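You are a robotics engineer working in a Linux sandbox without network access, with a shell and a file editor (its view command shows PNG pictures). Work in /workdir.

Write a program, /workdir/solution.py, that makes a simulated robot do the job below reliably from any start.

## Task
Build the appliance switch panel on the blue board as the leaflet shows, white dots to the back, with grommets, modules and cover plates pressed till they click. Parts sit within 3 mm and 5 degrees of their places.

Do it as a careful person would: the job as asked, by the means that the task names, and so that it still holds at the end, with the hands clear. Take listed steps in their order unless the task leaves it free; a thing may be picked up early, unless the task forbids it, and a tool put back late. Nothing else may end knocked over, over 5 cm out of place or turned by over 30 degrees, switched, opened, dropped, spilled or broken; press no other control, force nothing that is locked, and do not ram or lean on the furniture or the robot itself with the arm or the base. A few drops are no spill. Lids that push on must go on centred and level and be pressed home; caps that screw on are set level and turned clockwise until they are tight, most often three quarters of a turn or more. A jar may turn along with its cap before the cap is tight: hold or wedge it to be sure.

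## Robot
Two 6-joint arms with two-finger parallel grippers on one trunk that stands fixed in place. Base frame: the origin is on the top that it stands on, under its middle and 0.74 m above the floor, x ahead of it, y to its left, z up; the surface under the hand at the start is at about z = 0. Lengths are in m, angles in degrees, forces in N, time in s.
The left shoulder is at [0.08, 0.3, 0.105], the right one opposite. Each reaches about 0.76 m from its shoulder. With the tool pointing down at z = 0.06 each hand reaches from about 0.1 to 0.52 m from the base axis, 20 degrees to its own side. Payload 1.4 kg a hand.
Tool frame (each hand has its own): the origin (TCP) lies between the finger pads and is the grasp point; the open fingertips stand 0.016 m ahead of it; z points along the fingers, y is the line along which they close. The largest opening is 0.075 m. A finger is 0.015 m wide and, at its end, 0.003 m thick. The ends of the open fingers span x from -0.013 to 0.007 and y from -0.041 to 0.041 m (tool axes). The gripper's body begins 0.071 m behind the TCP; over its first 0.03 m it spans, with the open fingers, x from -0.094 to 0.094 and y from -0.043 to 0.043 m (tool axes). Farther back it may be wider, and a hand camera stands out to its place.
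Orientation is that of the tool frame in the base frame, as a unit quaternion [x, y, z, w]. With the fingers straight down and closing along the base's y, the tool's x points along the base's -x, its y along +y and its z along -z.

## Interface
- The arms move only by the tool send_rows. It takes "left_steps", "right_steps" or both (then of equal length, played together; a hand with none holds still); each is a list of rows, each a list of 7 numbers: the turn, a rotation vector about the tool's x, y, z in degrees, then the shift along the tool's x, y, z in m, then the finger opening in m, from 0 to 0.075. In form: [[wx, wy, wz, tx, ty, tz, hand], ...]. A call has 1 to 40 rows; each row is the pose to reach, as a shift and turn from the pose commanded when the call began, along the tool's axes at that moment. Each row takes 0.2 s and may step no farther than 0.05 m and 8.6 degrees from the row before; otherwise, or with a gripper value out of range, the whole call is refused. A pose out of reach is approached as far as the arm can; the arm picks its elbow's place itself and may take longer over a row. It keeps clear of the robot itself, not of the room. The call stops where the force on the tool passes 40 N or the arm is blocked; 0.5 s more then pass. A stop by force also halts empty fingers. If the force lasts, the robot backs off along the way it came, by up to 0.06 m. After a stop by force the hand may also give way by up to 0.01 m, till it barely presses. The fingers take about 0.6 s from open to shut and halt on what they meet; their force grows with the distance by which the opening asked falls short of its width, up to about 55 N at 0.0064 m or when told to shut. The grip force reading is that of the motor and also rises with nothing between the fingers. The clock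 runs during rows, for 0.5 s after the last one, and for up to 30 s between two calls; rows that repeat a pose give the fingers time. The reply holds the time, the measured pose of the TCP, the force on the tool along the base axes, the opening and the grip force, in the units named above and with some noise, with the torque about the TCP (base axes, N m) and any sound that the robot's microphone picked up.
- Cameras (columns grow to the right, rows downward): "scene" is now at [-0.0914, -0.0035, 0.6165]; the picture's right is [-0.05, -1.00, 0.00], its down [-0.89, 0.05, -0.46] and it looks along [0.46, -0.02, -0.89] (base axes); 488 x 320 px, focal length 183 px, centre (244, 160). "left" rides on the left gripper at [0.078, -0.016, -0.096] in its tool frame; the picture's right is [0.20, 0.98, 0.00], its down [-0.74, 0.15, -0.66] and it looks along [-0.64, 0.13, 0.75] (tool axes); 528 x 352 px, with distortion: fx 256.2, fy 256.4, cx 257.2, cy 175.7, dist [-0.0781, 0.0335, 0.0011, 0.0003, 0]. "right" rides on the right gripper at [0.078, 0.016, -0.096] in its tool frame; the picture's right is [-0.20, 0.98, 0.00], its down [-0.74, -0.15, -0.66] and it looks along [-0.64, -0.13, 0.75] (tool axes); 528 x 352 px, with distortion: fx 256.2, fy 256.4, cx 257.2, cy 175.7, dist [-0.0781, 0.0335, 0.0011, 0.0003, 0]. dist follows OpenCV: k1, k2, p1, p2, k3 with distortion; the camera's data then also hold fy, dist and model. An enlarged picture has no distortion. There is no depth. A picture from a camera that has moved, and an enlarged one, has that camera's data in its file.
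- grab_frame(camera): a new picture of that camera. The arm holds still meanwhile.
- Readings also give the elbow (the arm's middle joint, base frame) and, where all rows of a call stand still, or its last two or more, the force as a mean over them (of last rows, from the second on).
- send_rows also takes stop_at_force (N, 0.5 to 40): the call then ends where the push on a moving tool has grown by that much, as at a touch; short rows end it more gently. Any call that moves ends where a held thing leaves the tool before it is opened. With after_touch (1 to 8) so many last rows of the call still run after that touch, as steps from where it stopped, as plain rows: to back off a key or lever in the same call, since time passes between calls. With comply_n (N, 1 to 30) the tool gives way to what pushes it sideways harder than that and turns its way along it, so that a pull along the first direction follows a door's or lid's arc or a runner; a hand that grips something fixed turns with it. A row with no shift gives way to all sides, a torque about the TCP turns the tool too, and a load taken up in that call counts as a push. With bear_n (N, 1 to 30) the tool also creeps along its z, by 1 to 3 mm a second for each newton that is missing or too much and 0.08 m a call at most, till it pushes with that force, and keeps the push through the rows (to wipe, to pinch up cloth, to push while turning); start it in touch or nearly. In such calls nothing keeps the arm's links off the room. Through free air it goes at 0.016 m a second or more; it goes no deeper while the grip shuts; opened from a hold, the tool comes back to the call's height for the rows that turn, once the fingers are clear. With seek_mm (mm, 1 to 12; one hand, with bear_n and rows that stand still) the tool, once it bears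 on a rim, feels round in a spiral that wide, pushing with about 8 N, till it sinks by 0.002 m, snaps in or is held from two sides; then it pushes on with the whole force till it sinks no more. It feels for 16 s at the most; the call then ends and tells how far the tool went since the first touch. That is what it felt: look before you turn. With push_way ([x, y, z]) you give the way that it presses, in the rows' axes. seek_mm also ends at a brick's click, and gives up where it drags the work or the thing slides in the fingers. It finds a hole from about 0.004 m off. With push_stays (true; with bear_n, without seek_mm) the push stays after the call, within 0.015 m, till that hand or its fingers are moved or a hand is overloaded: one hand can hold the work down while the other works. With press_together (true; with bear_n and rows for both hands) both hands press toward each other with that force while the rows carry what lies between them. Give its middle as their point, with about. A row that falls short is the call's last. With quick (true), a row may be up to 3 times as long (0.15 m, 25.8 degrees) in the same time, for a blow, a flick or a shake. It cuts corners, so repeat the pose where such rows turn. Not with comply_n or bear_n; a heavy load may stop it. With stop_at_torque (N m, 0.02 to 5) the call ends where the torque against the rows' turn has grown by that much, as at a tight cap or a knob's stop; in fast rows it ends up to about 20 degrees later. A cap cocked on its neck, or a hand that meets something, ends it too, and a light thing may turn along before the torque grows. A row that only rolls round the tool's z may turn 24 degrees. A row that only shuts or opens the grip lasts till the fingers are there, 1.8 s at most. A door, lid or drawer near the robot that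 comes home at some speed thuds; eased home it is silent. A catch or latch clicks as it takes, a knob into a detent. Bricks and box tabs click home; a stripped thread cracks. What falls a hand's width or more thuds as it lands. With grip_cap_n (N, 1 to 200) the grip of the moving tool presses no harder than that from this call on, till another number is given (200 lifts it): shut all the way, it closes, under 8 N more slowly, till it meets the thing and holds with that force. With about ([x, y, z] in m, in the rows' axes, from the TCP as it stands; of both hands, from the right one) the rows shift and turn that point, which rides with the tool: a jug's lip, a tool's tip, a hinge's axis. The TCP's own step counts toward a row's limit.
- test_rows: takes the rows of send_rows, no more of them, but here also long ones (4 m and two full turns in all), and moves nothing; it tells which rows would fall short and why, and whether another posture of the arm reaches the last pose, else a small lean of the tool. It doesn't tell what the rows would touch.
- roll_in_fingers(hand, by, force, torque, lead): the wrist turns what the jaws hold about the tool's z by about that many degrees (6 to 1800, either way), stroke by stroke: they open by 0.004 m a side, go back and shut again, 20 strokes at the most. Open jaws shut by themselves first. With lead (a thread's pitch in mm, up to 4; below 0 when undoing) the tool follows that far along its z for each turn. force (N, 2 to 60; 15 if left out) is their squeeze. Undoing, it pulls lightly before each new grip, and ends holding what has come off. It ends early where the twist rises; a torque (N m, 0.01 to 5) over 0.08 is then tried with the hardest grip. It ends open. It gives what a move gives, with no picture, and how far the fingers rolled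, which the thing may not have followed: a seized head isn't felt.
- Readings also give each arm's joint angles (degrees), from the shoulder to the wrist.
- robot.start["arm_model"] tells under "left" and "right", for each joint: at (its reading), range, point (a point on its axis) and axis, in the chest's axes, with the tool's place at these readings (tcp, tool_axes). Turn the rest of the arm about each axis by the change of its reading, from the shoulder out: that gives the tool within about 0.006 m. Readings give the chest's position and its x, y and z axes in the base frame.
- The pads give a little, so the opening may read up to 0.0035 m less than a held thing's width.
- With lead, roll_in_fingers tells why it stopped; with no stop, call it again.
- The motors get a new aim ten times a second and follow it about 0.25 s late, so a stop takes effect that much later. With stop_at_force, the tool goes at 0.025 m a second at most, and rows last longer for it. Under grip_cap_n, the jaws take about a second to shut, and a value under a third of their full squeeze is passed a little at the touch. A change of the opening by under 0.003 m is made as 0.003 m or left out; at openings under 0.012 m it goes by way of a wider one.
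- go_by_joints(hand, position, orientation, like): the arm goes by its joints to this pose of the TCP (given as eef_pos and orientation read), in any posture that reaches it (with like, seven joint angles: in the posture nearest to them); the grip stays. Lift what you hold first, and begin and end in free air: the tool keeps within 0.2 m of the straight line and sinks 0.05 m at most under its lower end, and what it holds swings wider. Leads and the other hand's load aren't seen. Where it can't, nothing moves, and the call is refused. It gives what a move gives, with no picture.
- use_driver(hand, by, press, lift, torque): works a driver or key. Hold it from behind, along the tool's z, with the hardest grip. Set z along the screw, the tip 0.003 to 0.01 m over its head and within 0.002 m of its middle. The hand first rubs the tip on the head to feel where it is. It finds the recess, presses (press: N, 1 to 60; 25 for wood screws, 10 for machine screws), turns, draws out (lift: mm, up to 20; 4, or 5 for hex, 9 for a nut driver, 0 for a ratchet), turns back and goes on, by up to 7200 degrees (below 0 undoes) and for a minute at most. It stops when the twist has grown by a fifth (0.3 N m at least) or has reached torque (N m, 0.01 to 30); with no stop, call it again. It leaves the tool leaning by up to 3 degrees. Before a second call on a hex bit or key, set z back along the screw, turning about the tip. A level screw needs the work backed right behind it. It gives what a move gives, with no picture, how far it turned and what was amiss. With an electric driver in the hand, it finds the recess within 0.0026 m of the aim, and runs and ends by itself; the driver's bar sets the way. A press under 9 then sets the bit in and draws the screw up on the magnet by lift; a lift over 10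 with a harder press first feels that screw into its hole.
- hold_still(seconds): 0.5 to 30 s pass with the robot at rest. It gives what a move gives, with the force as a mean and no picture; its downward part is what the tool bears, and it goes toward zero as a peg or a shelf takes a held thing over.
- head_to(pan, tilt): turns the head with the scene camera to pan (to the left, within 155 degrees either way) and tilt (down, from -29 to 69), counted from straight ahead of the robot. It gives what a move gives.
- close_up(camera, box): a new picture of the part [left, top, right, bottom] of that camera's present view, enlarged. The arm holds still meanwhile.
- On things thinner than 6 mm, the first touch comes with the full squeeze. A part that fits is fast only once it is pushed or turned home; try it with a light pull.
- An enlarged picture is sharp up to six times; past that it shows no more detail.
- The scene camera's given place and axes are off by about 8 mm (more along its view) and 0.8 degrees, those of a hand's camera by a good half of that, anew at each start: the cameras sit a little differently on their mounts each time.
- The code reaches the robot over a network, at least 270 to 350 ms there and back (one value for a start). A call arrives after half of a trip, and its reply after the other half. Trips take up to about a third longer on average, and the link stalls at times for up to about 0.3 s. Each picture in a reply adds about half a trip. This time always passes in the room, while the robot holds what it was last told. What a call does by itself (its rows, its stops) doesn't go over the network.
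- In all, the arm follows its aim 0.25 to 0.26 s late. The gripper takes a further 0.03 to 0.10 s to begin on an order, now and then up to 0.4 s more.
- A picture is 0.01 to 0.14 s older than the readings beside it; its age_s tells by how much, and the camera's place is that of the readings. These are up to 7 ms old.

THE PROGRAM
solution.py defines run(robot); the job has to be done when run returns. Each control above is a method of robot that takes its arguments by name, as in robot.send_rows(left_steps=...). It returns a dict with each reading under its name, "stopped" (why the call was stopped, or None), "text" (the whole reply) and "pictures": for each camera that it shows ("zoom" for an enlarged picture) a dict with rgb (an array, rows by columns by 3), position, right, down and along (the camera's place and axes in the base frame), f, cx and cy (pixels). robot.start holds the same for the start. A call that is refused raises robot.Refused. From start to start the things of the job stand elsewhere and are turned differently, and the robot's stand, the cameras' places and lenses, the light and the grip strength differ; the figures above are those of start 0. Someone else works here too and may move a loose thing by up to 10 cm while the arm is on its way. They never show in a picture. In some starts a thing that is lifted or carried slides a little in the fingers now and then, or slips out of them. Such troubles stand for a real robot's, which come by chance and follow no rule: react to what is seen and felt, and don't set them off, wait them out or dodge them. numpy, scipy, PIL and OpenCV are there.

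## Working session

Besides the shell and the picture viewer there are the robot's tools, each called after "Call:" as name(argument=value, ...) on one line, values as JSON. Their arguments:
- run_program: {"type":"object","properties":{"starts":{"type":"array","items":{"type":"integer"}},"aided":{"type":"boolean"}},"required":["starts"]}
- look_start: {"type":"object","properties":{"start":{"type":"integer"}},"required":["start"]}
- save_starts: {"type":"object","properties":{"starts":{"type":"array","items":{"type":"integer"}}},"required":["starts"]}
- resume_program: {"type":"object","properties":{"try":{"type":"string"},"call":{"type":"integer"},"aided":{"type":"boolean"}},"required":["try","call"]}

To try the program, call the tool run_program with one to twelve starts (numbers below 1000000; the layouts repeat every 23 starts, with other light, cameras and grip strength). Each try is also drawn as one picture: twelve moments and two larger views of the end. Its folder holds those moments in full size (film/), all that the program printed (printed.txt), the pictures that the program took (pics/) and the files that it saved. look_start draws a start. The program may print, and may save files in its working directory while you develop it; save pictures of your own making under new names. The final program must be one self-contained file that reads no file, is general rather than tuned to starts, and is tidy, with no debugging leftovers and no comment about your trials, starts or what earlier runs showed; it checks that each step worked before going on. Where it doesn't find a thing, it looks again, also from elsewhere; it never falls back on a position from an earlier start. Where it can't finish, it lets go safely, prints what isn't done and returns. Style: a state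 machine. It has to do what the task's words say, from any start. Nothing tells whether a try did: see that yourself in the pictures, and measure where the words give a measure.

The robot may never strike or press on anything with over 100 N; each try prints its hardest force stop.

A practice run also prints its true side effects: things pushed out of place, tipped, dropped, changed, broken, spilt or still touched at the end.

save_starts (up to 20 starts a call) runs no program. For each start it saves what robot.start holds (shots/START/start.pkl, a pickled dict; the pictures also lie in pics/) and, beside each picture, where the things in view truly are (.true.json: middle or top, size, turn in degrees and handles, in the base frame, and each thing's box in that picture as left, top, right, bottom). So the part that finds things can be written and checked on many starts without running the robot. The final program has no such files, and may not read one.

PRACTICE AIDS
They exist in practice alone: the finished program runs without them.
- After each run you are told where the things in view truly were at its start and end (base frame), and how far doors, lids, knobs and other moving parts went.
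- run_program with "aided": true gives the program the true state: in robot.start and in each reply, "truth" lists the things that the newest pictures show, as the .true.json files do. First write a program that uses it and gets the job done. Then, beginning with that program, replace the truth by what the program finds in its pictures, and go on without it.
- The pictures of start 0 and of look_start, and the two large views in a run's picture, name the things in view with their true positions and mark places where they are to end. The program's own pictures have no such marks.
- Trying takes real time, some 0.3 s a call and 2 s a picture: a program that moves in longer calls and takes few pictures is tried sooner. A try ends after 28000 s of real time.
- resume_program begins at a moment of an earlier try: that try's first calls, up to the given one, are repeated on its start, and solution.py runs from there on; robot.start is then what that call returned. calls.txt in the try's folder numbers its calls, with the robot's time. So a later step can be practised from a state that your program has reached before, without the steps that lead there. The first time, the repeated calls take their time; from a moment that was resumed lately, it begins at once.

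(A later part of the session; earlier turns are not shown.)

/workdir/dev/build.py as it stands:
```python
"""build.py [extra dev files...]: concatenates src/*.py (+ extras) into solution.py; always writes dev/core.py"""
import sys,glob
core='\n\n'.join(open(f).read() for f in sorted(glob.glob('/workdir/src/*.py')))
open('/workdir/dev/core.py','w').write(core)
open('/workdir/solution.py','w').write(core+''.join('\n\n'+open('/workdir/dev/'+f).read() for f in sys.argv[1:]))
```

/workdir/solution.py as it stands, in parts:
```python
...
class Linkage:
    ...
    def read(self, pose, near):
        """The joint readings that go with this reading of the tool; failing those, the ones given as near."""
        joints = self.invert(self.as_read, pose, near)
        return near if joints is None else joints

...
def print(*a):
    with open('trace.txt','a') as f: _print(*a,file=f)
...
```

```bash
cd /workdir; cat src/50_arm.py
```

```text
# ---------------------------------------------------------------- arm

JOINTS = [0, 1, 3, 4, 5, 6]
PLAY = 0.12 * DEG           # how far the first joint trails its reading
WOBBLE = spread(0.12, 0.12, 0.5, 0.5)
STIFFNESS = 1e3 * np.array([80, 88, 84, 15, 14, 12])        # of the joints, in N mm a radian
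TOUCH = 6.0                 # the upright force, in N, that tells of a touch
PINCH = 4.0                 # the grip force, in N, that tells of something between the fingers
WIDE_OPEN = 75.0
CLOSE_IN = 215.0            # within this distance of its foot or the head's post, the arm may meet the robot
LEAST_BEND = 30 * DEG       # of the elbow; straighter than this, the arm follows its aim badly
PICTURE = (528, 352)


class Setback(Exception):
    """A step didn't work out; the job has to look and choose anew."""


class NoWay(Setback):
    """The arm has stayed where it was, as it has no free way to its goal."""


class Jam(Setback):
    """The part in hand has met something short of its place."""


def camera_reading(picture):
    axes = Rotation.from_matrix(np.c_[picture['right'], picture['down'], picture['along']])
    return frame(axes.as_matrix(), 1e3 * np.asarray(picture['position']))


class Linkage:
    """An arm's kinematics as read, and as they truly are with the errors learnt so far."""

    def __init__(self, start, side, belief):
        model, chest = start['arm_model'][side], np.array(start['chest position'])
        self.zero = np.radians(model['at'])[JOINTS]
        self.limits = np.radians(model['range'])[JOINTS]
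        self.limits[2, 0] = LEAST_BEND
        self.axes = np.array(model['axis'])[JOINTS]
        self.axes /= norm(self.axes, axis=1, keepdims=True)
        self.points = 1e3 * (np.array(model['point'])[JOINTS] + chest)
        self.base = self.points[0] * (1, 1, 0)
        tool_axes = Rotation.from_matrix(np.transpose(model['tool_axes'])).as_matrix()
        self.home = frame(tool_axes, 1e3 * (model['tcp'] + chest))
        self.errors = np.zeros((4, 6))      # joint offsets, sag for each mm of lever, base twist, tool twist
        deviations = np.r_[[1.5 * DEG] * 6, [0.003 * DEG] * 6, spread(0.7, 0.3, 4, 4), spread(0.7, 0.7, 2, 2)]
        self.belief, self.slot = belief, belief.add(deviations, self.correct)
        self.joints = self.zero
        self.play = np.zeros(6)

    def correct(self, change):
        self.errors += change.reshape(4, 6)

    def as_read(self, joints):
        """The tool's pose, and its twist for a turn of each joint."""
        pose, axes, points = np.eye(4), [], []
        for axis, point, angle in zip(self.axes, self.points, joints - self.zero):
            axes.append(pose[:3, :3] @ axis)
            points.append(apply(pose, point))
            turned = rotation(axis * angle)
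            pose = pose @ frame(turned, point - turned @ point)
        pose = pose @ self.home
        return pose, np.c_[axes @ pose[:3, :3], np.cross(axes, pose[:3, 3] - points) @ pose[:3, :3]].T

    def levers(self, joints):
        """The lever of the hand's weight about each joint."""
        pose, slopes = self.as_read(joints)
        return -pose[2, :3] @ (slopes[3:] + np.cross(slopes[:3].T, (0, 0, -100)).T)

    def truly(self, joints):
        offsets, sag, base, tool = self.errors
        pose, slopes = self.as_read(joints + offsets + sag * self.levers(joints))
        return shift(*self.base) @ from_twist(base) @ shift(*-self.base) @ pose @ from_twist(tool), slopes

    @property
    def pose(self):
        return self.truly(self.joints - self.play)[0]

    def slopes(self):
        pose, by_joint = self.truly(self.joints)
        slopes = np.zeros((6, len(self.belief.cov)))
        by_base = adjoint(inv(pose) @ shift(*self.base))
        slopes[:, self.slot] = np.c_[by_joint, by_joint * self.levers(self.joints), by_base, np.eye(6)]
        return slopes

    def read(self, pose, near):
        """The joint readings that go with this reading of the tool; failing those, the ones given as near."""
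        joints = self.invert(self.as_read, pose, near)
        return near if joints is None else joints

    @staticmethod
    def invert(model, goal, joints):
        for _ in range(16):
            pose, slopes = model(joints)
            error = to_twist(inv(pose) @ goal)
            if np.abs(error * (100, 100, 100, 1, 1, 1)).max() < 0.01:
                return joints
            step = np.linalg.lstsq(slopes, error, rcond=None)[0]
            joints = joints + step * min(1, 0.5 / np.abs(step).max())
        return None

    def solve(self, goal, margin=3):
        """The joint readings that put the tool at this pose, or None if it is out of reach."""
        x, y, _ = self.outward(goal)
        bearing = np.arctan2(y, x) / DEG
        roll = (bearing - heading(goal)) % 360 - 180
        mirror = np.sign(self.axes[0, 2])
        joints = self.invert(self.truly, goal, np.radians([mirror * bearing, 15, 90, 60, 90, mirror * roll]))
        leeway = np.ptp(self.limits, axis=1) / 2 - margin * DEG
        return joints if joints is not None and within(joints - self.limits.mean(1), leeway) else None

    def outward(self, pose):
        """The level vector from the arm's foot to this pose."""
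        return (pose[:3, 3] - self.base) * (1, 1, 0)

    def lifted(self, pose, rise):
        """The pose raised; close in, it also draws away from the arm's foot, the more so if the fingers point there."""
        distance = norm(self.outward(pose))
        way = self.outward(pose) / distance
        away = max(np.interp(rise, (0, 32, 160), (0, 8, 136)), -rise * pose[:3, 2] @ way)
        return shift(*way * np.clip(CLOSE_IN - distance, 0, away)) @ raised(pose, rise)

    def solve_leaning(self, goal, pivot=TIPS):
        """As solve, with the fingers leaning outward, about a point of the tool, as far as the reach demands."""
        axis = np.cross(self.outward(goal), (0, 0, 1))
        pivot = apply(goal, pivot)
        for lean in (0, 1, 2, 3, 4, 6, 8, 10, 13, 16, 20, 25, 30, 36, 43):
            joints = self.solve(shift(*pivot) @ frame(rotation(axis / norm(axis) * lean * DEG)) @ shift(*-pivot) @ goal)
            if joints is not None:
                return joints
        return None


class Arm:
    """One arm with its gripper and camera."""

    def __init__(self, robot, side, belief):
        self.robot, self.side, self.belief = robot, side, belief
        self.linkage = Linkage(robot.start, side, belief)
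        self.hand = Body(belief, self.linkage, np.eye(4), WOBBLE)
        self.reply = robot.start
        self.aim = self.reading
        self.linkage.joints = self.linkage.read(self.aim, self.linkage.zero)
        picture = robot.start['pictures'][side]
        self.camera = Body(belief, self.hand, inv(self.aim) @ camera_reading(picture), spread(0.6, 0.6, 5, 5))
        self.lens = View(picture)
        self.asked = WIDE_OPEN
        self.calibrated = False
        self.adrift = False     # a row has fallen short, so the robot's aim may not be the one kept here
        self.sounds = []

    @property
    def reading(self):
        axes = Rotation.from_quat(self.reply[self.side + '_orientation']).as_matrix()
        return frame(axes, 1e3 * np.array(self.reply[self.side + '_eef_pos']))

    @property
    def opening(self):
        return 1e3 * self.reply[self.side + '_opening']

    @property
    def touching(self):
        return abs(self.reply[self.side + '_contact_force'][2]) > TOUCH

    @property
    def joints(self):
        return self.linkage.joints

    def note(self, reply):
        """Takes in the reply to a move."""
        self.reply, linkage = reply, self.linkage
        self.sounds += re.findall(r'snap|click|pop', str(reply.get('heard')))
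        joints = linkage.read(self.reading, np.radians(reply[self.side + '_joint angles'])[JOINTS])
        moved = joints - linkage.joints
        linkage.joints = joints
        linkage.play[0] = np.clip(linkage.play[0] + moved[0], -PLAY, PLAY)
        keep = np.exp(-np.abs(moved).max() / (6 * DEG))
        self.hand.offset = from_twist(keep * to_twist(self.hand.offset))
        self.belief.fade(self.hand.slot, WOBBLE, keep)

    def rows(self, poses):
        rows, turned = [], np.zeros(3)
        for pose in poses:
            twist = to_twist(inv(self.aim) @ pose)
            way = twist[:3] / DEG
            turned = min(way, way - 360 * way / (norm(way) + 1e-9), key=lambda choice: norm(choice - turned))
            rows.append(np.r_[turned, twist[3:] / 1e3, min(self.asked, WIDE_OPEN) / 1e3].tolist())
        return {self.side + '_steps': rows}

    def allows(self, path):
        """Whether the arm, with its fingers as they are now, keeps clear of itself at all these joint readings."""
        poses = [self.linkage.as_read(joints)[0] for joints in path]
        way_there = [self.linkage.as_read(joints)[0] for joints in np.linspace(self.joints, path[0], 8)[1:-1]]
        text = self.robot.test_rows(**self.rows(way_there + poses))['text']
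        last_short = re.search(r'fall short: row [\d, ]*?(\d+) \(', text)
        return last_short is None or int(last_short[1]) <= len(way_there)

    def send(self, poses):
        """Runs through these poses, as read. True if nothing stopped it or stood in the arm's way."""
        for first in range(0, len(poses), 40):
            batch = poses[first:first + 40]
            self.note(self.robot.send_rows(**self.rows(batch)))
            if self.reply['stopped'] or 'out of reach' in self.reply['text']:
                self.aim, self.adrift = self.reading, not self.reply['stopped']
                return False
            self.aim = batch[-1]
            if 'leant on' in self.reply['text']:
                return False
        return True

    @property
    def lead(self):
        """How far the joints' command is ahead of them."""
        return self.linkage.read(self.aim, self.joints) - self.joints

    def command(self, path, pace):
        """Commands these joint angles one after the other, by at most pace mm a row."""
        limits = self.linkage.limits + (0.5 * DEG, -0.5 * DEG)
        poses = []
        for start, end in itertools.pairwise([self.joints + self.lead, *np.clip(path, *limits.T)]):
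            for count in itertools.count(1):
                leg = [self.linkage.as_read(joints)[0] for joints in np.linspace(start, end, count + 1)]
                if all((np.array(apart(*pair)) < (pace, 8)).all() for pair in itertools.pairwise(leg)):
                    break
            poses += leg[1:]
        return self.send(poses)

    def travel(self, path, pace=35.0):
        """Goes through these joint readings, in free air."""
        if self.adrift:
            self.aim, self.adrift = self.reading, False
        if path and not self.command(np.array(path) + self.linkage.play, pace):
            raise Setback(self.reply['stopped'] or 'the arm was held up on its way')

    def anchor(self):
        """Sets the robot's aim to the one kept here, as rows that fall only a little short part them unannounced."""
        if norm(self.linkage.outward(self.aim)) > CLOSE_IN:
            with suppress(self.robot.Refused):
                self.note(self.robot.go_by_joints(
                    hand=self.side, position=(self.aim[:3, 3] / 1e3).tolist(),
                    orientation=Rotation.from_matrix(self.aim[:3, :3]).as_quat().tolist(),
                    like=self.reply[self.side + '_joint angles']))

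    def push(self, force=0.0, point=np.zeros(3)):
        """Stays where it is and pushes straight down on a point; with no force, it lets up."""
        pose, slopes = self.linkage.truly(self.joints)
        down = -force * pose[2, :3]
        torques = slopes.T @ np.r_[np.cross(apply(inv(pose), point), down), down]
        return self.command([self.joints + torques / STIFFNESS] * 3, pace=4)

    def rest_on(self, point):
        """Bears lightly on a point; after a hard push, the arm springs back and has to let up again."""
        for _ in range(3):
            self.push(4, point)
            if not self.touching:
                break

    def move(self, goal, pace=6.0):
        """Takes the hand straight to a pose nearby; the command keeps its lead over the arm."""
        start, ahead = self.hand.pose, inv(self.hand.offset)
        twist = to_twist(inv(start) @ goal)
        count = max(int(max(norm(twist[3:]) / pace, norm(twist[:3]) / (4 * DEG))) + 1, 3)
        path = [self.joints]
        for share in np.arange(1, count + 1) / count:
            path.append(self.linkage.invert(self.linkage.truly, start @ from_twist(share * twist) @ ahead, path[-1]))
            if path[-1] is None:
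                raise Setback('the hand cannot reach its place')
        return self.command(np.array(path[1:]) + self.lead + self.linkage.play, pace)

    def reach(self, goal, limits, pace=6.0):
        """Moves till the joints' friction leaves the hand within these limits. False if it meets something."""
        for _ in range(7):
            if within(off(self.hand.pose, goal), limits):
                break
            if not self.move(goal, pace) or self.touching and not within(off(self.hand.pose, goal), limits):
                return False
        return True

    def attainable(self, goal):
        """This pose of the hand, leaning as far as the reach demands."""
        joints = self.linkage.solve_leaning(goal @ inv(self.hand.offset))
        if joints is None:
            raise Setback('the hand cannot reach its place')
        return self.linkage.truly(joints)[0] @ self.hand.offset

    def grip(self, opening):
        self.asked = opening
        if not self.send([self.aim] * 5):
            self.send([self.aim] * 5)

    def ungrip(self, opening):
        """Opens the fingers this far, and farther if they sink beside something wider and pinch that."""
        for _ in range(3):
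            self.grip(opening)
            if self.reply[self.side + '_grip_force'] < PINCH:
                break
            opening = self.opening + 4

    def snap(self, points=None):
        """A picture, enlarged to show these points if any are given."""
        size = np.array(PICTURE)
        middle, zoom = size / 2, 1
        if points is not None:
            pixels = np.clip(self.lens.project(apply(inv(self.camera.pose), points)), 0, size)
            zoom = np.clip((size / (np.ptp(pixels, axis=0) + 24)).min(), 1, 4)
            middle = np.clip((pixels.min(0) + pixels.max(0)) / 2, size / zoom / 2, size - size / zoom / 2)
        box = np.rint(np.r_[middle - size / zoom / 2, middle + size / zoom / 2]).astype(int).tolist()
        return View(self.robot.close_up(camera=self.side, box=box)['pictures']['zoom'])

    def calibrate(self):
        """Finds where the camera sits on the hand, from the open fingers in its picture."""
        self.grip(WIDE_OPEN)
        fingers = hand_shape(round(self.opening, 1))
        view = self.snap(apply(self.hand.pose, fingers.edges.reshape(-1, 3)))
        for _ in range(2):
            pose, _, cov = self.hand.seen_from(self.camera)
            match = view.match(fingers, pose, cov, [])
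            self.calibrated = match.support > 0.6
            if self.calibrated:
                self.hand.observe(self.camera, match)
        self.grip(0)
```

```bash
cd /workdir/dev; python3 build.py; cd ..; python3 -m pyflakes solution.py 2>&1 | head; awk 'length>120{print FILENAME": "FNR}' solution.py; grep -n "print(\|open(\|pickle\|truth" solution.py; python3 -c "
import ast,collections,re
s=open('solution.py').read(); t=ast.parse(s)
names=[n.name for n in ast.walk(t) if isinstance(n,(ast.FunctionDef,ast.ClassDef))]+[x.id for n in t.body if isinstance(n,ast.Assign) for tt in n.targets for x in ast.walk(tt) if isinstance(x,ast.Name)]
print([n for n in set(names) if len(re.findall(r'\b'+n+r'\b',s))<2])
import solution"; wc -l solution.py; md5sum solution.py; cp solution.py dev/clean_1.py
```

```text
python3.13: No module named pyflakes
1827:                print(f'{state.name}: {setback}')
1831:            print(f'Not done: the {step.colour} {step.kind.name} in the {"back" if step.y == BACK else "front"} box.')
2143:            print(f'RECOVER: the {self.part} has slipped out')
['let_go', 'recover', 'release', 'give_up', 'finish', 'prepare', 'align', 'approach', 'hunt', 'swap', 'check', '__str__']
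2175 solution.py
5ebf7929f00e1ce28a7d75200966f472  solution.py
```

Call:
run_program(starts=[200,201,202,203,204,205,206,207,208,209,210,211])

```text
start 200: the program ran to its end; ended at 1686 s after 1256 calls; force stops 0; side effects: none; picture: runs/047_start200/film.png
truly, at the start (base frame, m): blue mounting board middle [0.331, -0.134, 0.033], turned -99.0 degrees; grid yoke middle [0.109, 0.035, 0.004], turned -70.0 degrees; grid yoke middle [0.26, 0.112, 0.004], turned -101.0 degrees; black fuse carrier middle [0.143, -0.228, 0.011], turned -90.0 degrees; red fuse carrier middle [0.171, -0.308, 0.011], turned -106.0 degrees; cable grommet middle [0.144, -0.448, 0.008], turned -122.0 degrees; brass cover plate middle [0.399, 0.107, 0.008], turned -91.0 degrees; cable grommet middle [0.509, -0.2, 0.008], turned -91.0 degrees; brass cover plate middle [0.484, 0.123, 0.008], turned -93.0 degrees; red switch module middle [0.466, -0.354, 0.019], turned -99.0 degrees; green switch module middle [0.3, -0.294, 0.019], turned -89.0 degrees; blue switch module middle [0.394, -0.497, 0.019], turned -84.0 degrees; yellow switch module middle [0.377, -0.344, 0.019], turned -73.0 degrees; grey blank module middle [0.389, -0.288, 0.018], turned -92.0 degrees; white fuse module middle [0.31, -0.366, 0.018], turned -99.0 degrees; white fuse module middle [0.438, -0.415, 0.018], turned -113.0 degrees
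truly, at the end (base frame, m): blue mounting board middle [0.331, -0.134, 0.033], turned -99.0 degrees; brown fuse carrier middle [0.293, -0.113, 0.078], turned -100.0 degrees; black fuse carrier middle [0.29, -0.141, 0.078], turned -100.0 degrees; red fuse carrier middle [0.284, -0.168, 0.078], turned -99.0 degrees; brass cover plate middle [0.37, -0.14, 0.064], turned -99.0 degrees; brass cover plate middle [0.292, -0.127, 0.064], turned -100.0 degrees; red switch module middle [0.377, -0.099, 0.063], turned -99.0 degrees; green switch module middle [0.373, -0.127, 0.063], turned -99.0 degrees; blue switch module middle [0.368, -0.154, 0.063], turned -99.0 degrees; yellow switch module middle [0.364, -0.182, 0.063], turned -99.0 degrees; grey blank module middle [0.298, -0.086, 0.062], turned -99.0 degrees; white fuse module middle [0.294, -0.113, 0.062], turned -99.0 degrees; white fuse module middle [0.285, -0.169, 0.062], turned -100.0 degrees; white fuse module middle [0.289, -0.141, 0.062], turned -100.0 degrees; walnut parquet block middle [0.23, 0.3, 0.009], turned -90.0 degrees; black sample frame middle [0.326, 0.54, 0.018], turned -90.0 degrees
INSERT: the brass cover has jammed

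start 201: the program ran to its end; ended at 1457 s after 983 calls; force stops 0; side effects: none; picture: runs/047_start201/film.png
truly, at the start (base frame, m): blue mounting board middle [0.346, -0.088, 0.033], turned -86.0 degrees; grid yoke middle [0.171, 0.109, 0.004], turned -106.0 degrees; grid yoke middle [0.277, 0.162, 0.004], turned -101.0 degrees; brown fuse carrier middle [0.286, -0.374, 0.011], turned -109.0 degrees; black fuse carrier middle [0.208, -0.24, 0.011], turned -67.0 degrees; red fuse carrier middle [0.119, -0.201, 0.011], turned -80.0 degrees; brass cover plate middle [0.392, 0.16, 0.008], turned -91.0 degrees; cable grommet middle [0.453, -0.241, 0.008], turned -99.0 degrees; brass cover plate middle [0.487, 0.134, 0.008], turned -91.0 degrees; red switch module middle [0.404, -0.298, 0.019], turned -68.0 degrees; green switch module middle [0.296, -0.242, 0.019], turned -80.0 degrees; yellow switch module middle [0.179, -0.299, 0.019], turned -119.0 degrees; grey blank module middle [0.372, -0.237, 0.018], turned -109.0 degrees; white fuse module middle [0.308, -0.302, 0.018], turned -83.0 degrees; white fuse module middle [0.43, -0.375, 0.018], turned -98.0 degrees; white fuse module middle [0.364, -0.404, 0.018], turned -109.0 degrees
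truly, at the end (base frame, m): blue mounting board middle [0.346, -0.088, 0.033], turned -86.0 degrees; brown fuse carrier middle [0.305, -0.077, 0.078], turned -86.0 degrees; black fuse carrier middle [0.306, -0.105, 0.078], turned -85.0 degrees; red fuse carrier middle [0.308, -0.132, 0.078], turned -86.0 degrees; brass cover plate middle [0.386, -0.086, 0.064], turned -86.0 degrees; brass cover plate middle [0.306, -0.091, 0.064], turned -86.0 degrees; red switch module middle [0.383, -0.044, 0.063], turned -86.0 degrees; green switch module middle [0.385, -0.072, 0.063], turned -86.0 degrees; blue switch module middle [0.386, -0.1, 0.063], turned -86.0 degrees; yellow switch module middle [0.388, -0.128, 0.063], turned -86.0 degrees; grey blank module middle [0.303, -0.049, 0.062], turned -86.0 degrees; white fuse module middle [0.305, -0.077, 0.062], turned -86.0 degrees; white fuse module middle [0.308, -0.133, 0.062], turned -86.0 degrees; white fuse module middle [0.307, -0.105, 0.062], turned -86.0 degrees; walnut parquet block middle [0.23, 0.35, 0.009], turned -90.0 degrees; walnut parquet block middle [0.3, 0.35, 0.009], turned -90.0 degrees
INSERT: the brass cover has jammed

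start 202: the program ran to its end; ended at 1332 s after 956 calls; force stops 0; side effects: none; picture: runs/047_start202/film.png
truly, at the start (base frame, m): blue mounting board middle [0.312, -0.099, 0.033], turned -86.0 degrees; grid yoke middle [0.126, 0.062, 0.004], turned -87.0 degrees; grid yoke middle [0.231, 0.151, 0.004], turned -86.0 degrees; brown fuse carrier middle [0.345, -0.239, 0.011], turned -90.0 degrees; black fuse carrier middle [0.149, -0.198, 0.011], turned -108.0 degrees; red fuse carrier middle [0.163, -0.272, 0.011], turned -91.0 degrees; brass cover plate middle [0.397, 0.143, 0.008], turned -86.0 degrees; cable grommet middle [0.462, -0.155, 0.008], turned -84.0 degrees; brass cover plate middle [0.49, 0.112, 0.008], turned -95.0 degrees; red switch module middle [0.391, -0.296, 0.019], turned -102.0 degrees; green switch module middle [0.294, -0.242, 0.019], turned -90.0 degrees; blue switch module middle [0.317, -0.455, 0.019], turned -82.0 degrees; yellow switch module middle [0.291, -0.34, 0.019], turned -80.0 degrees; grey blank module middle [0.405, -0.246, 0.018], turned -89.0 degrees; white fuse module middle [0.291, -0.289, 0.018], turned -97.0 degrees; white fuse module middle [0.491, -0.292, 0.018], turned -80.0 degrees
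truly, at the end (base frame, m): blue mounting board middle [0.312, -0.099, 0.033], turned -86.0 degrees; brown fuse carrier middle [0.271, -0.087, 0.078], turned -85.0 degrees; black fuse carrier middle [0.273, -0.116, 0.078], turned -86.0 degrees; red fuse carrier middle [0.275, -0.143, 0.078], turned -85.0 degrees; brass cover plate middle [0.352, -0.096, 0.064], turned -86.0 degrees; brass cover plate middle [0.272, -0.102, 0.064], turned -85.0 degrees; red switch module middle [0.349, -0.054, 0.063], turned -86.0 degrees; green switch module middle [0.351, -0.082, 0.063], turned -85.0 degrees; blue switch module middle [0.353, -0.11, 0.063], turned -85.0 degrees; yellow switch module middle [0.355, -0.138, 0.063], turned -85.0 degrees; grey blank module middle [0.269, -0.06, 0.062], turned -85.0 degrees; white fuse module middle [0.271, -0.088, 0.062], turned -85.0 degrees; white fuse module middle [0.275, -0.144, 0.062], turned -86.0 degrees; white fuse module middle [0.273, -0.116, 0.062], turned -86.0 degrees; walnut parquet block middle [0.23, 0.35, 0.009], turned -90.0 degrees; walnut parquet block middle [0.3, 0.35, 0.009], turned -90.0 degrees

start 203: the program ran to its end; ended at 1247 s after 857 calls; force stops 0; side effects: none; picture: runs/047_start203/film.png
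truly, at the start (base frame, m): blue mounting board middle [0.319, -0.219, 0.033], turned -91.0 degrees; grid yoke middle [0.124, -0.097, 0.004], turned -53.0 degrees; grid yoke middle [0.299, -0.011, 0.004], turned -82.0 degrees; brown fuse carrier middle [0.345, -0.555, 0.011], turned -53.0 degrees; black fuse carrier middle [0.251, -0.358, 0.011], turned -103.0 degrees; cable grommet middle [0.277, -0.572, 0.008], turned -120.0 degrees; brass cover plate middle [0.406, 0.013, 0.008], turned -83.0 degrees; cable grommet middle [0.487, -0.398, 0.008], turned -92.0 degrees; brass cover plate middle [0.496, -0.018, 0.008], turned -86.0 degrees; red switch module middle [0.419, -0.438, 0.019], turned -60.0 degrees; green switch module middle [0.311, -0.356, 0.019], turned -92.0 degrees; blue switch module middle [0.443, -0.498, 0.019], turned -94.0 degrees; yellow switch module middle [0.323, -0.505, 0.019], turned -104.0 degrees; grey blank module middle [0.489, -0.27, 0.018], turned -127.0 degrees; white fuse module middle [0.289, -0.447, 0.018], turned -109.0 degrees; white fuse module middle [0.383, -0.497, 0.018], turned -90.0 degrees
truly, at the end (base frame, m): blue mounting board middle [0.319, -0.219, 0.033], turned -91.0 degrees; brown fuse carrier middle [0.278, -0.204, 0.078], turned -90.0 degrees; black fuse carrier middle [0.278, -0.232, 0.078], turned -90.0 degrees; red fuse carrier middle [0.278, -0.261, 0.078], turned -91.0 degrees; brass cover plate middle [0.359, -0.22, 0.064], turned -90.0 degrees; brass cover plate middle [0.279, -0.218, 0.064], turned -92.0 degrees; red switch module middle [0.359, -0.178, 0.063], turned -90.0 degrees; green switch module middle [0.359, -0.206, 0.063], turned -90.0 degrees; blue switch module middle [0.359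, -0.234, 0.063], turned -90.0 degrees; yellow switch module middle [0.358, -0.262, 0.063], turned -90.0 degrees; grey blank module middle [0.279, -0.176, 0.062], turned -90.0 degrees; white fuse module middle [0.279, -0.204, 0.062], turned -90.0 degrees; white fuse module middle [0.279, -0.232, 0.062], turned -91.0 degrees; white fuse module middle [0.278, -0.26, 0.062], turned -91.0 degrees; black sample frame middle [0.326, 0.44, 0.018], turned -90.0 degrees; walnut parquet block middle [0.23, 0.2, 0.009], turned -90.0 degrees
INSERT: the grey blank has jammed
INSERT: the red carrier has jammed
INSERT: the brass cover has jammed

start 204: the program ran to its end; ended at 1313 s after 873 calls; force stops 0; side effects: none; picture: runs/047_start204/film.png
truly, at the start (base frame, m): blue mounting board middle [0.349, -0.134, 0.033], turned -86.0 degrees; grid yoke middle [0.135, 0.055, 0.004], turned -89.0 degrees; grid yoke middle [0.291, 0.117, 0.004], turned -72.0 degrees; brown fuse carrier middle [0.185, -0.291, 0.011], turned -124.0 degrees; black fuse carrier middle [0.198, -0.198, 0.011], turned -112.0 degrees; brass cover plate middle [0.398, 0.076, 0.008], turned -101.0 degrees; cable grommet middle [0.453, -0.275, 0.008], turned -90.0 degrees; brass cover plate middle [0.549, 0.063, 0.008], turned -80.0 degrees; red switch module middle [0.487, -0.339, 0.019], turned -90.0 degrees; green switch module middle [0.308, -0.29, 0.019], turned -102.0 degrees; blue switch module middle [0.464, -0.402, 0.019], turned -119.0 degrees; yellow switch module middle [0.369, -0.349, 0.019], turned -85.0 degrees; grey blank module middle [0.387, -0.3, 0.018], turned -100.0 degrees; white fuse module middle [0.303, -0.381, 0.018], turned -83.0 degrees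; white fuse module middle [0.376, -0.41, 0.018], turned -82.0 degrees; white fuse module middle [0.349, -0.46, 0.018], turned -95.0 degrees
truly, at the end (base frame, m): blue mounting board middle [0.349, -0.134, 0.033], turned -86.0 degrees; grid yoke middle [0.389, -0.131, 0.06], turned -86.0 degrees; brown fuse carrier middle [0.307, -0.123, 0.078], turned -85.0 degrees; black fuse carrier middle [0.31, -0.151, 0.078], turned -85.0 degrees; red fuse carrier middle [0.312, -0.18, 0.078], turned -86.0 degrees; brass cover plate middle [0.389, -0.131, 0.064], turned -86.0 degrees; brass cover plate middle [0.309, -0.137, 0.064], turned -86.0 degrees; red switch module middle [0.386, -0.09, 0.063], turned -85.0 degrees; green switch module middle [0.388, -0.117, 0.063], turned -86.0 degrees; blue switch module middle [0.39, -0.145, 0.063], turned -86.0 degrees; yellow switch module middle [0.392, -0.173, 0.063], turned -85.0 degrees; grey blank module middle [0.306, -0.095, 0.062], turned -86.0 degrees; white fuse module middle [0.308, -0.123, 0.062], turned -85.0 degrees; white fuse module middle [0.312, -0.179, 0.062], turned -85.0 degrees; white fuse module middle [0.31, -0.151, 0.062], turned -86.0 degrees; walnut parquet block middle [0.23, 0.3, 0.009], turned -90.0 degrees
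APPROACH: the fingers meet something at the brass cover

start 205: the program ran to its end; ended at 1318 s after 932 calls; force stops 1, the hardest at 40 N; side effects: none; picture: runs/047_start205/film.png
truly, at the start (base frame, m): blue mounting board middle [0.367, -0.235, 0.033], turned -89.0 degrees; grid yoke middle [0.134, -0.03, 0.004], turned -112.0 degrees; grid yoke middle [0.309, -0.011, 0.004], turned -102.0 degrees; black fuse carrier middle [0.167, -0.261, 0.011], turned -65.0 degrees; red fuse carrier middle [0.228, -0.37, 0.011], turned -108.0 degrees; brass cover plate middle [0.398, -0.006, 0.008], turned -94.0 degrees; cable grommet middle [0.469, -0.372, 0.008], turned -105.0 degrees; brass cover plate middle [0.483, 0.01, 0.008], turned -87.0 degrees; red switch module middle [0.416, -0.449, 0.019], turned -91.0 degrees; green switch module middle [0.32, -0.38, 0.019], turned -101.0 degrees; blue switch module middle [0.493, -0.441, 0.019], turned -121.0 degrees; yellow switch module middle [0.32, -0.503, 0.019], turned -95.0 degrees; grey blank module middle [0.402, -0.403, 0.018], turned -90.0 degrees; white fuse module middle [0.296, -0.442, 0.018], turned -97.0 degrees; white fuse module middle [0.39, -0.509, 0.018], turned -69.0 degrees; white fuse module middle [0.303, -0.568, 0.018], turned -126.0 degrees
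truly, at the end (base frame, m): blue mounting board middle [0.367, -0.235, 0.033], turned -89.0 degrees; brown fuse carrier middle [0.327, -0.222, 0.078], turned -89.0 degrees; black fuse carrier middle [0.327, -0.25, 0.078], turned -89.0 degrees; red fuse carrier middle [0.328, -0.278, 0.078], turned -89.0 degrees; brass cover plate middle [0.407, -0.235, 0.064], turned -90.0 degrees; brass cover plate middle [0.327, -0.236, 0.064], turned -89.0 degrees; red switch module middle [0.407, -0.193, 0.063], turned -89.0 degrees; green switch module middle [0.407, -0.221, 0.063], turned -89.0 degrees; blue switch module middle [0.407, -0.249, 0.063], turned -90.0 degrees; yellow switch module middle [0.408, -0.277, 0.063], turned -89.0 degrees; grey blank module middle [0.327, -0.194, 0.062], turned -89.0 degrees; white fuse module middle [0.327, -0.222, 0.062], turned -89.0 degrees; white fuse module middle [0.328, -0.278, 0.062], turned -89.0 degrees; white fuse module middle [0.327, -0.25, 0.062], turned -89.0 degrees; black sample frame middle [0.326, 0.44, 0.018], turned -90.0 degrees; walnut parquet block middle [0.23, 0.2, 0.009], turned -90.0 degrees
PRESS: the brass cover does not click

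start 206: the program ran to its end; ended at 1395 s after 960 calls; force stops 0; side effects: none; picture: runs/047_start206/film.png
truly, at the start (base frame, m): blue mounting board middle [0.35, -0.118, 0.033], turned -90.0 degrees; grid yoke middle [0.127, 0.028, 0.004], turned -118.0 degrees; grid yoke middle [0.239, 0.083, 0.004], turned -98.0 degrees; brown fuse carrier middle [0.155, -0.302, 0.011], turned -70.0 degrees; black fuse carrier middle [0.188, -0.222, 0.011], turned -112.0 degrees; red fuse carrier middle [0.232, -0.277, 0.011], turned -129.0 degrees; brass cover plate middle [0.4, 0.075, 0.008], turned -90.0 degrees; cable grommet middle [0.511, -0.213, 0.008], turned -94.0 degrees; brass cover plate middle [0.478, 0.081, 0.008], turned -90.0 degrees; red switch module middle [0.442, -0.349, 0.019], turned -104.0 degrees; green switch module middle [0.306, -0.277, 0.019], turned -93.0 degrees; blue switch module middle [0.421, -0.47, 0.019], turned -103.0 degrees; yellow switch module middle [0.323, -0.386, 0.019], turned -90.0 degrees; grey blank module middle [0.375, -0.265, 0.018], turned -91.0 degrees; white fuse module middle [0.354, -0.336, 0.018], turned -98.0 degrees; white fuse module middle [0.442, -0.415, 0.018], turned -86.0 degrees
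truly, at the end (base frame, m): blue mounting board middle [0.349, -0.118, 0.033], turned -90.0 degrees; brown fuse carrier middle [0.309, -0.105, 0.078], turned -90.0 degrees; black fuse carrier middle [0.31, -0.132, 0.078], turned -90.0 degrees; red fuse carrier middle [0.309, -0.16, 0.078], turned -90.0 degrees; brass cover plate middle [0.389, -0.118, 0.064], turned -90.0 degrees; brass cover plate middle [0.309, -0.118, 0.064], turned -90.0 degrees; red switch module middle [0.389, -0.076, 0.063], turned -89.0 degrees; green switch module middle [0.389, -0.104, 0.063], turned -89.0 degrees; blue switch module middle [0.389, -0.132, 0.063], turned -89.0 degrees; yellow switch module middle [0.389, -0.16, 0.063], turned -89.0 degrees; grey blank module middle [0.309, -0.076, 0.062], turned -90.0 degrees; white fuse module middle [0.309, -0.132, 0.062], turned -90.0 degrees; white fuse module middle [0.309, -0.16, 0.062], turned -90.0 degrees; white fuse module middle [0.309, -0.104, 0.062], turned -90.0 degrees; walnut parquet block middle [0.23, 0.3, 0.009], turned -90.0 degrees; black sample frame middle [0.326, 0.54, 0.018], turned -90.0 degrees
INSERT: the brass cover has jammed
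CARRY: stopped in row 4 (right hand): the held thing left the tool; the commanded pose is now the measured one
RECOVER: the brass cover has slipped out
INSERT: the brass cover has jammed

start 207: the program ran to its end; ended at 1958 s after 1552 calls; force stops 0; side effects: none; picture: runs/047_start207/film.png
truly, at the start (base frame, m): blue mounting board middle [0.323, -0.138, 0.033], turned -93.0 degrees; grid yoke middle [0.131, 0.005, 0.004], turned -109.0 degrees; grid yoke middle [0.287, 0.116, 0.004], turned -114.0 degrees; brown fuse carrier middle [0.158, -0.27, 0.011], turned -90.0 degrees; black fuse carrier middle [0.151, -0.201, 0.011], turned -94.0 degrees; red fuse carrier middle [0.227, -0.284, 0.011], turned -89.0 degrees; brass cover plate middle [0.406, 0.078, 0.008], turned -84.0 degrees; cable grommet middle [0.5, -0.19, 0.008], turned -88.0 degrees; brass cover plate middle [0.496, 0.121, 0.008], turned -90.0 degrees; red switch module middle [0.401, -0.344, 0.019], turned -95.0 degrees; green switch module middle [0.293, -0.283, 0.019], turned -110.0 degrees; blue switch module middle [0.475, -0.418, 0.019], turned -118.0 degrees; yellow switch module middle [0.286, -0.397, 0.019], turned -88.0 degrees; grey blank module middle [0.405, -0.278, 0.018], turned -84.0 degrees; white fuse module middle [0.336, -0.347, 0.018], turned -92.0 degrees; white fuse module middle [0.373, -0.428, 0.018], turned -101.0 degrees
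truly, at the end (base frame, m): blue mounting board middle [0.323, -0.138, 0.033], turned -93.0 degrees; brown fuse carrier middle [0.283, -0.122, 0.078], turned -93.0 degrees; black fuse carrier middle [0.282, -0.15, 0.078], turned -92.0 degrees; red fuse carrier middle [0.28, -0.178, 0.078], turned -92.0 degrees; brass cover plate middle [0.363, -0.14, 0.064], turned -92.0 degrees; brass cover plate middle [0.283, -0.136, 0.064], turned -93.0 degrees; red switch module middle [0.365, -0.098, 0.063], turned -92.0 degrees; green switch module middle [0.364, -0.126, 0.063], turned -93.0 degrees; blue switch module middle [0.362, -0.154, 0.063], turned -92.0 degrees; yellow switch module middle [0.361, -0.182, 0.063], turned -93.0 degrees; grey blank module middle [0.285, -0.094, 0.062], turned -92.0 degrees; white fuse module middle [0.284, -0.122, 0.062], turned -93.0 degrees; white fuse module middle [0.281, -0.178, 0.062], turned -93.0 degrees; white fuse module middle [0.282, -0.15, 0.062], turned -92.0 degrees; walnut parquet block middle [0.23, 0.3, 0.009], turned -90.0 degrees; black sample frame middle [0.326, 0.54, 0.018], turned -90.0 degrees
APPROACH: the black grommet is not where it was
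INSERT: the yellow switch has jammed
GRASP: the brown carrier is not where it was
CHECK: the brown carrier is not home
CHECK: the brown carrier is not home
INSERT: the brown carrier has jammed
INSERT: the brass cover has jammed

start 208: the program ran to its end; ended at 1306 s after 984 calls; force stops 0; side effects: none; picture: runs/047_start208/film.png
truly, at the start (base frame, m): blue mounting board middle [0.371, -0.151, 0.033], turned -90.0 degrees; grid yoke middle [0.163, 0.058, 0.004], turned -78.0 degrees; grid yoke middle [0.284, 0.059, 0.004], turned -100.0 degrees; black fuse carrier middle [0.144, -0.175, 0.011], turned -111.0 degrees; red fuse carrier middle [0.145, -0.282, 0.011], turned -113.0 degrees; brass cover plate middle [0.406, 0.07, 0.008], turned -85.0 degrees; cable grommet middle [0.432, -0.286, 0.008], turned -83.0 degrees; brass cover plate middle [0.512, 0.117, 0.008], turned -88.0 degrees; red switch module middle [0.388, -0.343, 0.019], turned -91.0 degrees; green switch module middle [0.223, -0.221, 0.019], turned -89.0 degrees; blue switch module middle [0.455, -0.333, 0.019], turned -101.0 degrees; yellow switch module middle [0.3, -0.385, 0.019], turned -94.0 degrees; grey blank module middle [0.369, -0.293, 0.018], turned -94.0 degrees; white fuse module middle [0.304, -0.294, 0.018], turned -100.0 degrees; white fuse module middle [0.379, -0.398, 0.018], turned -81.0 degrees; white fuse module middle [0.358, -0.484, 0.018], turned -65.0 degrees
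truly, at the end (base frame, m): blue mounting board middle [0.37, -0.151, 0.033], turned -90.0 degrees; brown fuse carrier middle [0.33, -0.137, 0.078], turned -89.0 degrees; black fuse carrier middle [0.33, -0.165, 0.078], turned -89.0 degrees; red fuse carrier middle [0.33, -0.193, 0.078], turned -89.0 degrees; brass cover plate middle [0.41, -0.151, 0.064], turned -90.0 degrees; brass cover plate middle [0.33, -0.151, 0.064], turned -90.0 degrees; red switch module middle [0.41, -0.109, 0.063], turned -91.0 degrees; green switch module middle [0.41, -0.137, 0.063], turned -89.0 degrees; blue switch module middle [0.41, -0.165, 0.063], turned -89.0 degrees; yellow switch module middle [0.41, -0.193, 0.063], turned -90.0 degrees; grey blank module middle [0.33, -0.109, 0.062], turned -90.0 degrees; white fuse module middle [0.33, -0.137, 0.062], turned -89.0 degrees; white fuse module middle [0.33, -0.165, 0.062], turned -90.0 degrees; white fuse module middle [0.33, -0.193, 0.062], turned -90.0 degrees; walnut parquet block middle [0.23, 0.3, 0.009], turned -90.0 degrees; black sample frame middle [0.326, 0.54, 0.018], turned -90.0 degrees

start 209: the program ran to its end; ended at 1329 s after 910 calls; force stops 0; side effects: none; picture: runs/047_start209/film.png
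truly, at the start (base frame, m): blue mounting board middle [0.323, -0.12, 0.033], turned -88.0 degrees; grid yoke middle [0.192, 0.08, 0.004], turned -91.0 degrees; grid yoke middle [0.28, 0.12, 0.004], turned -105.0 degrees; black fuse carrier middle [0.155, -0.261, 0.011], turned -54.0 degrees; red fuse carrier middle [0.179, -0.326, 0.011], turned -53.0 degrees; brass cover plate middle [0.399, 0.081, 0.008], turned -88.0 degrees; cable grommet middle [0.457, -0.274, 0.008], turned -94.0 degrees; brass cover plate middle [0.494, 0.122, 0.008], turned -97.0 degrees; red switch module middle [0.458, -0.333, 0.019], turned -83.0 degrees; green switch module middle [0.315, -0.267, 0.019], turned -113.0 degrees; blue switch module middle [0.408, -0.451, 0.019], turned -127.0 degrees; yellow switch module middle [0.312, -0.399, 0.019], turned -83.0 degrees; grey blank module middle [0.397, -0.268, 0.018], turned -90.0 degrees; white fuse module middle [0.305, -0.348, 0.018], turned -101.0 degrees; white fuse module middle [0.39, -0.345, 0.018], turned -82.0 degrees; white fuse module middle [0.323, -0.477, 0.018], turned -89.0 degrees
truly, at the end (base frame, m): blue mounting board middle [0.323, -0.12, 0.033], turned -88.0 degrees; brown fuse carrier middle [0.282, -0.108, 0.078], turned -88.0 degrees; black fuse carrier middle [0.283, -0.136, 0.078], turned -89.0 degrees; red fuse carrier middle [0.284, -0.164, 0.078], turned -88.0 degrees; brass cover plate middle [0.363, -0.119, 0.064], turned -88.0 degrees; brass cover plate middle [0.283, -0.122, 0.064], turned -88.0 degrees; red switch module middle [0.362, -0.077, 0.063], turned -87.0 degrees; green switch module middle [0.363, -0.105, 0.063], turned -88.0 degrees; blue switch module middle [0.363, -0.133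, 0.063], turned -87.0 degrees; yellow switch module middle [0.364, -0.161, 0.063], turned -88.0 degrees; grey blank module middle [0.282, -0.08, 0.062], turned -88.0 degrees; white fuse module middle [0.283, -0.108, 0.062], turned -88.0 degrees; white fuse module middle [0.284, -0.164, 0.062], turned -88.0 degrees; white fuse module middle [0.283, -0.136, 0.062], turned -88.0 degrees; walnut parquet block middle [0.23, 0.3, 0.009], turned -90.0 degrees; walnut parquet block middle [0.3, 0.3, 0.009], turned -90.0 degrees
INSERT: the white fuse has jammed

start 210: the program ran to its end; ended at 1308 s after 939 calls; force stops 0; side effects: none; picture: runs/047_start210/film.png
truly, at the start (base frame, m): blue mounting board middle [0.339, -0.136, 0.033], turned -88.0 degrees; grid yoke middle [0.104, -0.018, 0.004], turned -108.0 degrees; grid yoke middle [0.264, 0.082, 0.004], turned -86.0 degrees; black fuse carrier middle [0.175, -0.161, 0.011], turned -104.0 degrees; red fuse carrier middle [0.217, -0.317, 0.011], turned -113.0 degrees; cable grommet middle [0.293, -0.498, 0.008], turned -77.0 degrees; brass cover plate middle [0.398, 0.078, 0.008], turned -86.0 degrees; cable grommet middle [0.404, -0.278, 0.008], turned -113.0 degrees; brass cover plate middle [0.488, 0.093, 0.008], turned -85.0 degrees; red switch module middle [0.477, -0.339, 0.019], turned -65.0 degrees; green switch module middle [0.322, -0.271, 0.019], turned -96.0 degrees; blue switch module middle [0.501, -0.414, 0.019], turned -61.0 degrees; yellow switch module middle [0.319, -0.392, 0.019], turned -114.0 degrees; grey blank module middle [0.391, -0.325, 0.018], turned -88.0 degrees; white fuse module middle [0.298, -0.321, 0.018], turned -75.0 degrees; white fuse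 module middle [0.406, -0.377, 0.018], turned -109.0 degrees
truly, at the end (base frame, m): blue mounting board middle [0.338, -0.136, 0.033], turned -88.0 degrees; grid yoke middle [0.378, -0.134, 0.06], turned -88.0 degrees; grid yoke middle [0.298, -0.137, 0.06], turned -88.0 degrees; brown fuse carrier middle [0.298, -0.124, 0.078], turned -88.0 degrees; black fuse carrier middle [0.299, -0.151, 0.078], turned -88.0 degrees; red fuse carrier middle [0.3, -0.179, 0.078], turned -87.0 degrees; brass cover plate middle [0.378, -0.134, 0.064], turned -88.0 degrees; brass cover plate middle [0.298, -0.137, 0.064], turned -88.0 degrees; red switch module middle [0.377, -0.092, 0.063], turned -87.0 degrees; green switch module middle [0.378, -0.12, 0.063], turned -88.0 degrees; blue switch module middle [0.379, -0.148, 0.063], turned -87.0 degrees; yellow switch module middle [0.38, -0.176, 0.063], turned -87.0 degrees; grey blank module middle [0.297, -0.095, 0.062], turned -88.0 degrees; white fuse module middle [0.298, -0.123, 0.062], turned -88.0 degrees; white fuse module middle [0.3, -0.179, 0.062], turned -88.0 degrees; white fuse module middle [0.299, -0.151, 0.062], turned -88.0 degrees
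INSERT: the brass cover has jammed

start 211: the program ran to its end; ended at 1348 s after 899 calls; force stops 0; side effects: none; picture: runs/047_start211/film.png
truly, at the start (base frame, m): blue mounting board middle [0.362, -0.135, 0.033], turned -89.0 degrees; grid yoke middle [0.173, -0.013, 0.004], turned -126.0 degrees; grid yoke middle [0.308, 0.063, 0.004], turned -76.0 degrees; black fuse carrier middle [0.114, -0.177, 0.011], turned -93.0 degrees; red fuse carrier middle [0.172, -0.343, 0.011], turned -126.0 degrees; cable grommet middle [0.24, -0.445, 0.008], turned -113.0 degrees; brass cover plate middle [0.405, 0.1, 0.008], turned -97.0 degrees; cable grommet middle [0.474, -0.297, 0.008], turned -105.0 degrees; brass cover plate middle [0.49, 0.075, 0.008], turned -90.0 degrees; red switch module middle [0.413, -0.342, 0.019], turned -110.0 degrees; green switch module middle [0.194, -0.212, 0.019], turned -91.0 degrees; blue switch module middle [0.479, -0.443, 0.019], turned -73.0 degrees; yellow switch module middle [0.324, -0.391, 0.019], turned -95.0 degrees; grey blank module middle [0.386, -0.277, 0.018], turned -85.0 degrees; white fuse module middle [0.315, -0.336, 0.018], turned -61.0 degrees; white fuse module middle [0.4, -0.419, 0.018], turned -96.0 degrees
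truly, at the end (base frame, m): blue mounting board middle [0.362, -0.135, 0.033], turned -89.0 degrees; brown fuse carrier middle [0.321, -0.122, 0.078], turned -89.0 degrees; black fuse carrier middle [0.323, -0.15, 0.078], turned -88.0 degrees; red fuse carrier middle [0.323, -0.178, 0.078], turned -89.0 degrees; brass cover plate middle [0.402, -0.134, 0.064], turned -90.0 degrees; brass cover plate middle [0.322, -0.135, 0.064], turned -89.0 degrees; red switch module middle [0.402, -0.092, 0.063], turned -89.0 degrees; green switch module middle [0.402, -0.12, 0.063], turned -89.0 degrees; blue switch module middle [0.402, -0.148, 0.063], turned -89.0 degrees; yellow switch module middle [0.403, -0.176, 0.063], turned -89.0 degrees; grey blank module middle [0.322, -0.093, 0.062], turned -89.0 degrees; white fuse module middle [0.322, -0.121, 0.062], turned -89.0 degrees; white fuse module middle [0.323, -0.177, 0.062], turned -89.0 degrees; white fuse module middle [0.322, -0.149, 0.062], turned -89.0 degrees; walnut parquet block middle [0.23, 0.3, 0.009], turned -90.0 degrees; black sample frame middle [0.326, 0.54, 0.018], turned -90.0 degrees
```

```bash
cd /workdir; ls runs/047_start207 | head; ls runs/047_start207/pics | wc -l; cat runs/047_start207/printed.txt; head -5 runs/047_start207/calls.txt | cut -c1-200; grep -n "heard\|snap" runs/047_start207/calls.txt | cut -c1-160 | head -30
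```

```text
calls.txt
film
film.png
pics
printed.txt
solution.py
568
APPROACH: the black grommet is not where it was
INSERT: the yellow switch has jammed
GRASP: the brown carrier is not where it was
CHECK: the brown carrier is not home
CHECK: the brown carrier is not home
INSERT: the brown carrier has jammed
INSERT: the brass cover has jammed
1 3.5 s send_rows
2 7.4 s send_rows
3 7.9 s test_rows
4 9.3 s send_rows
5 10.4 s go_by_joints
```

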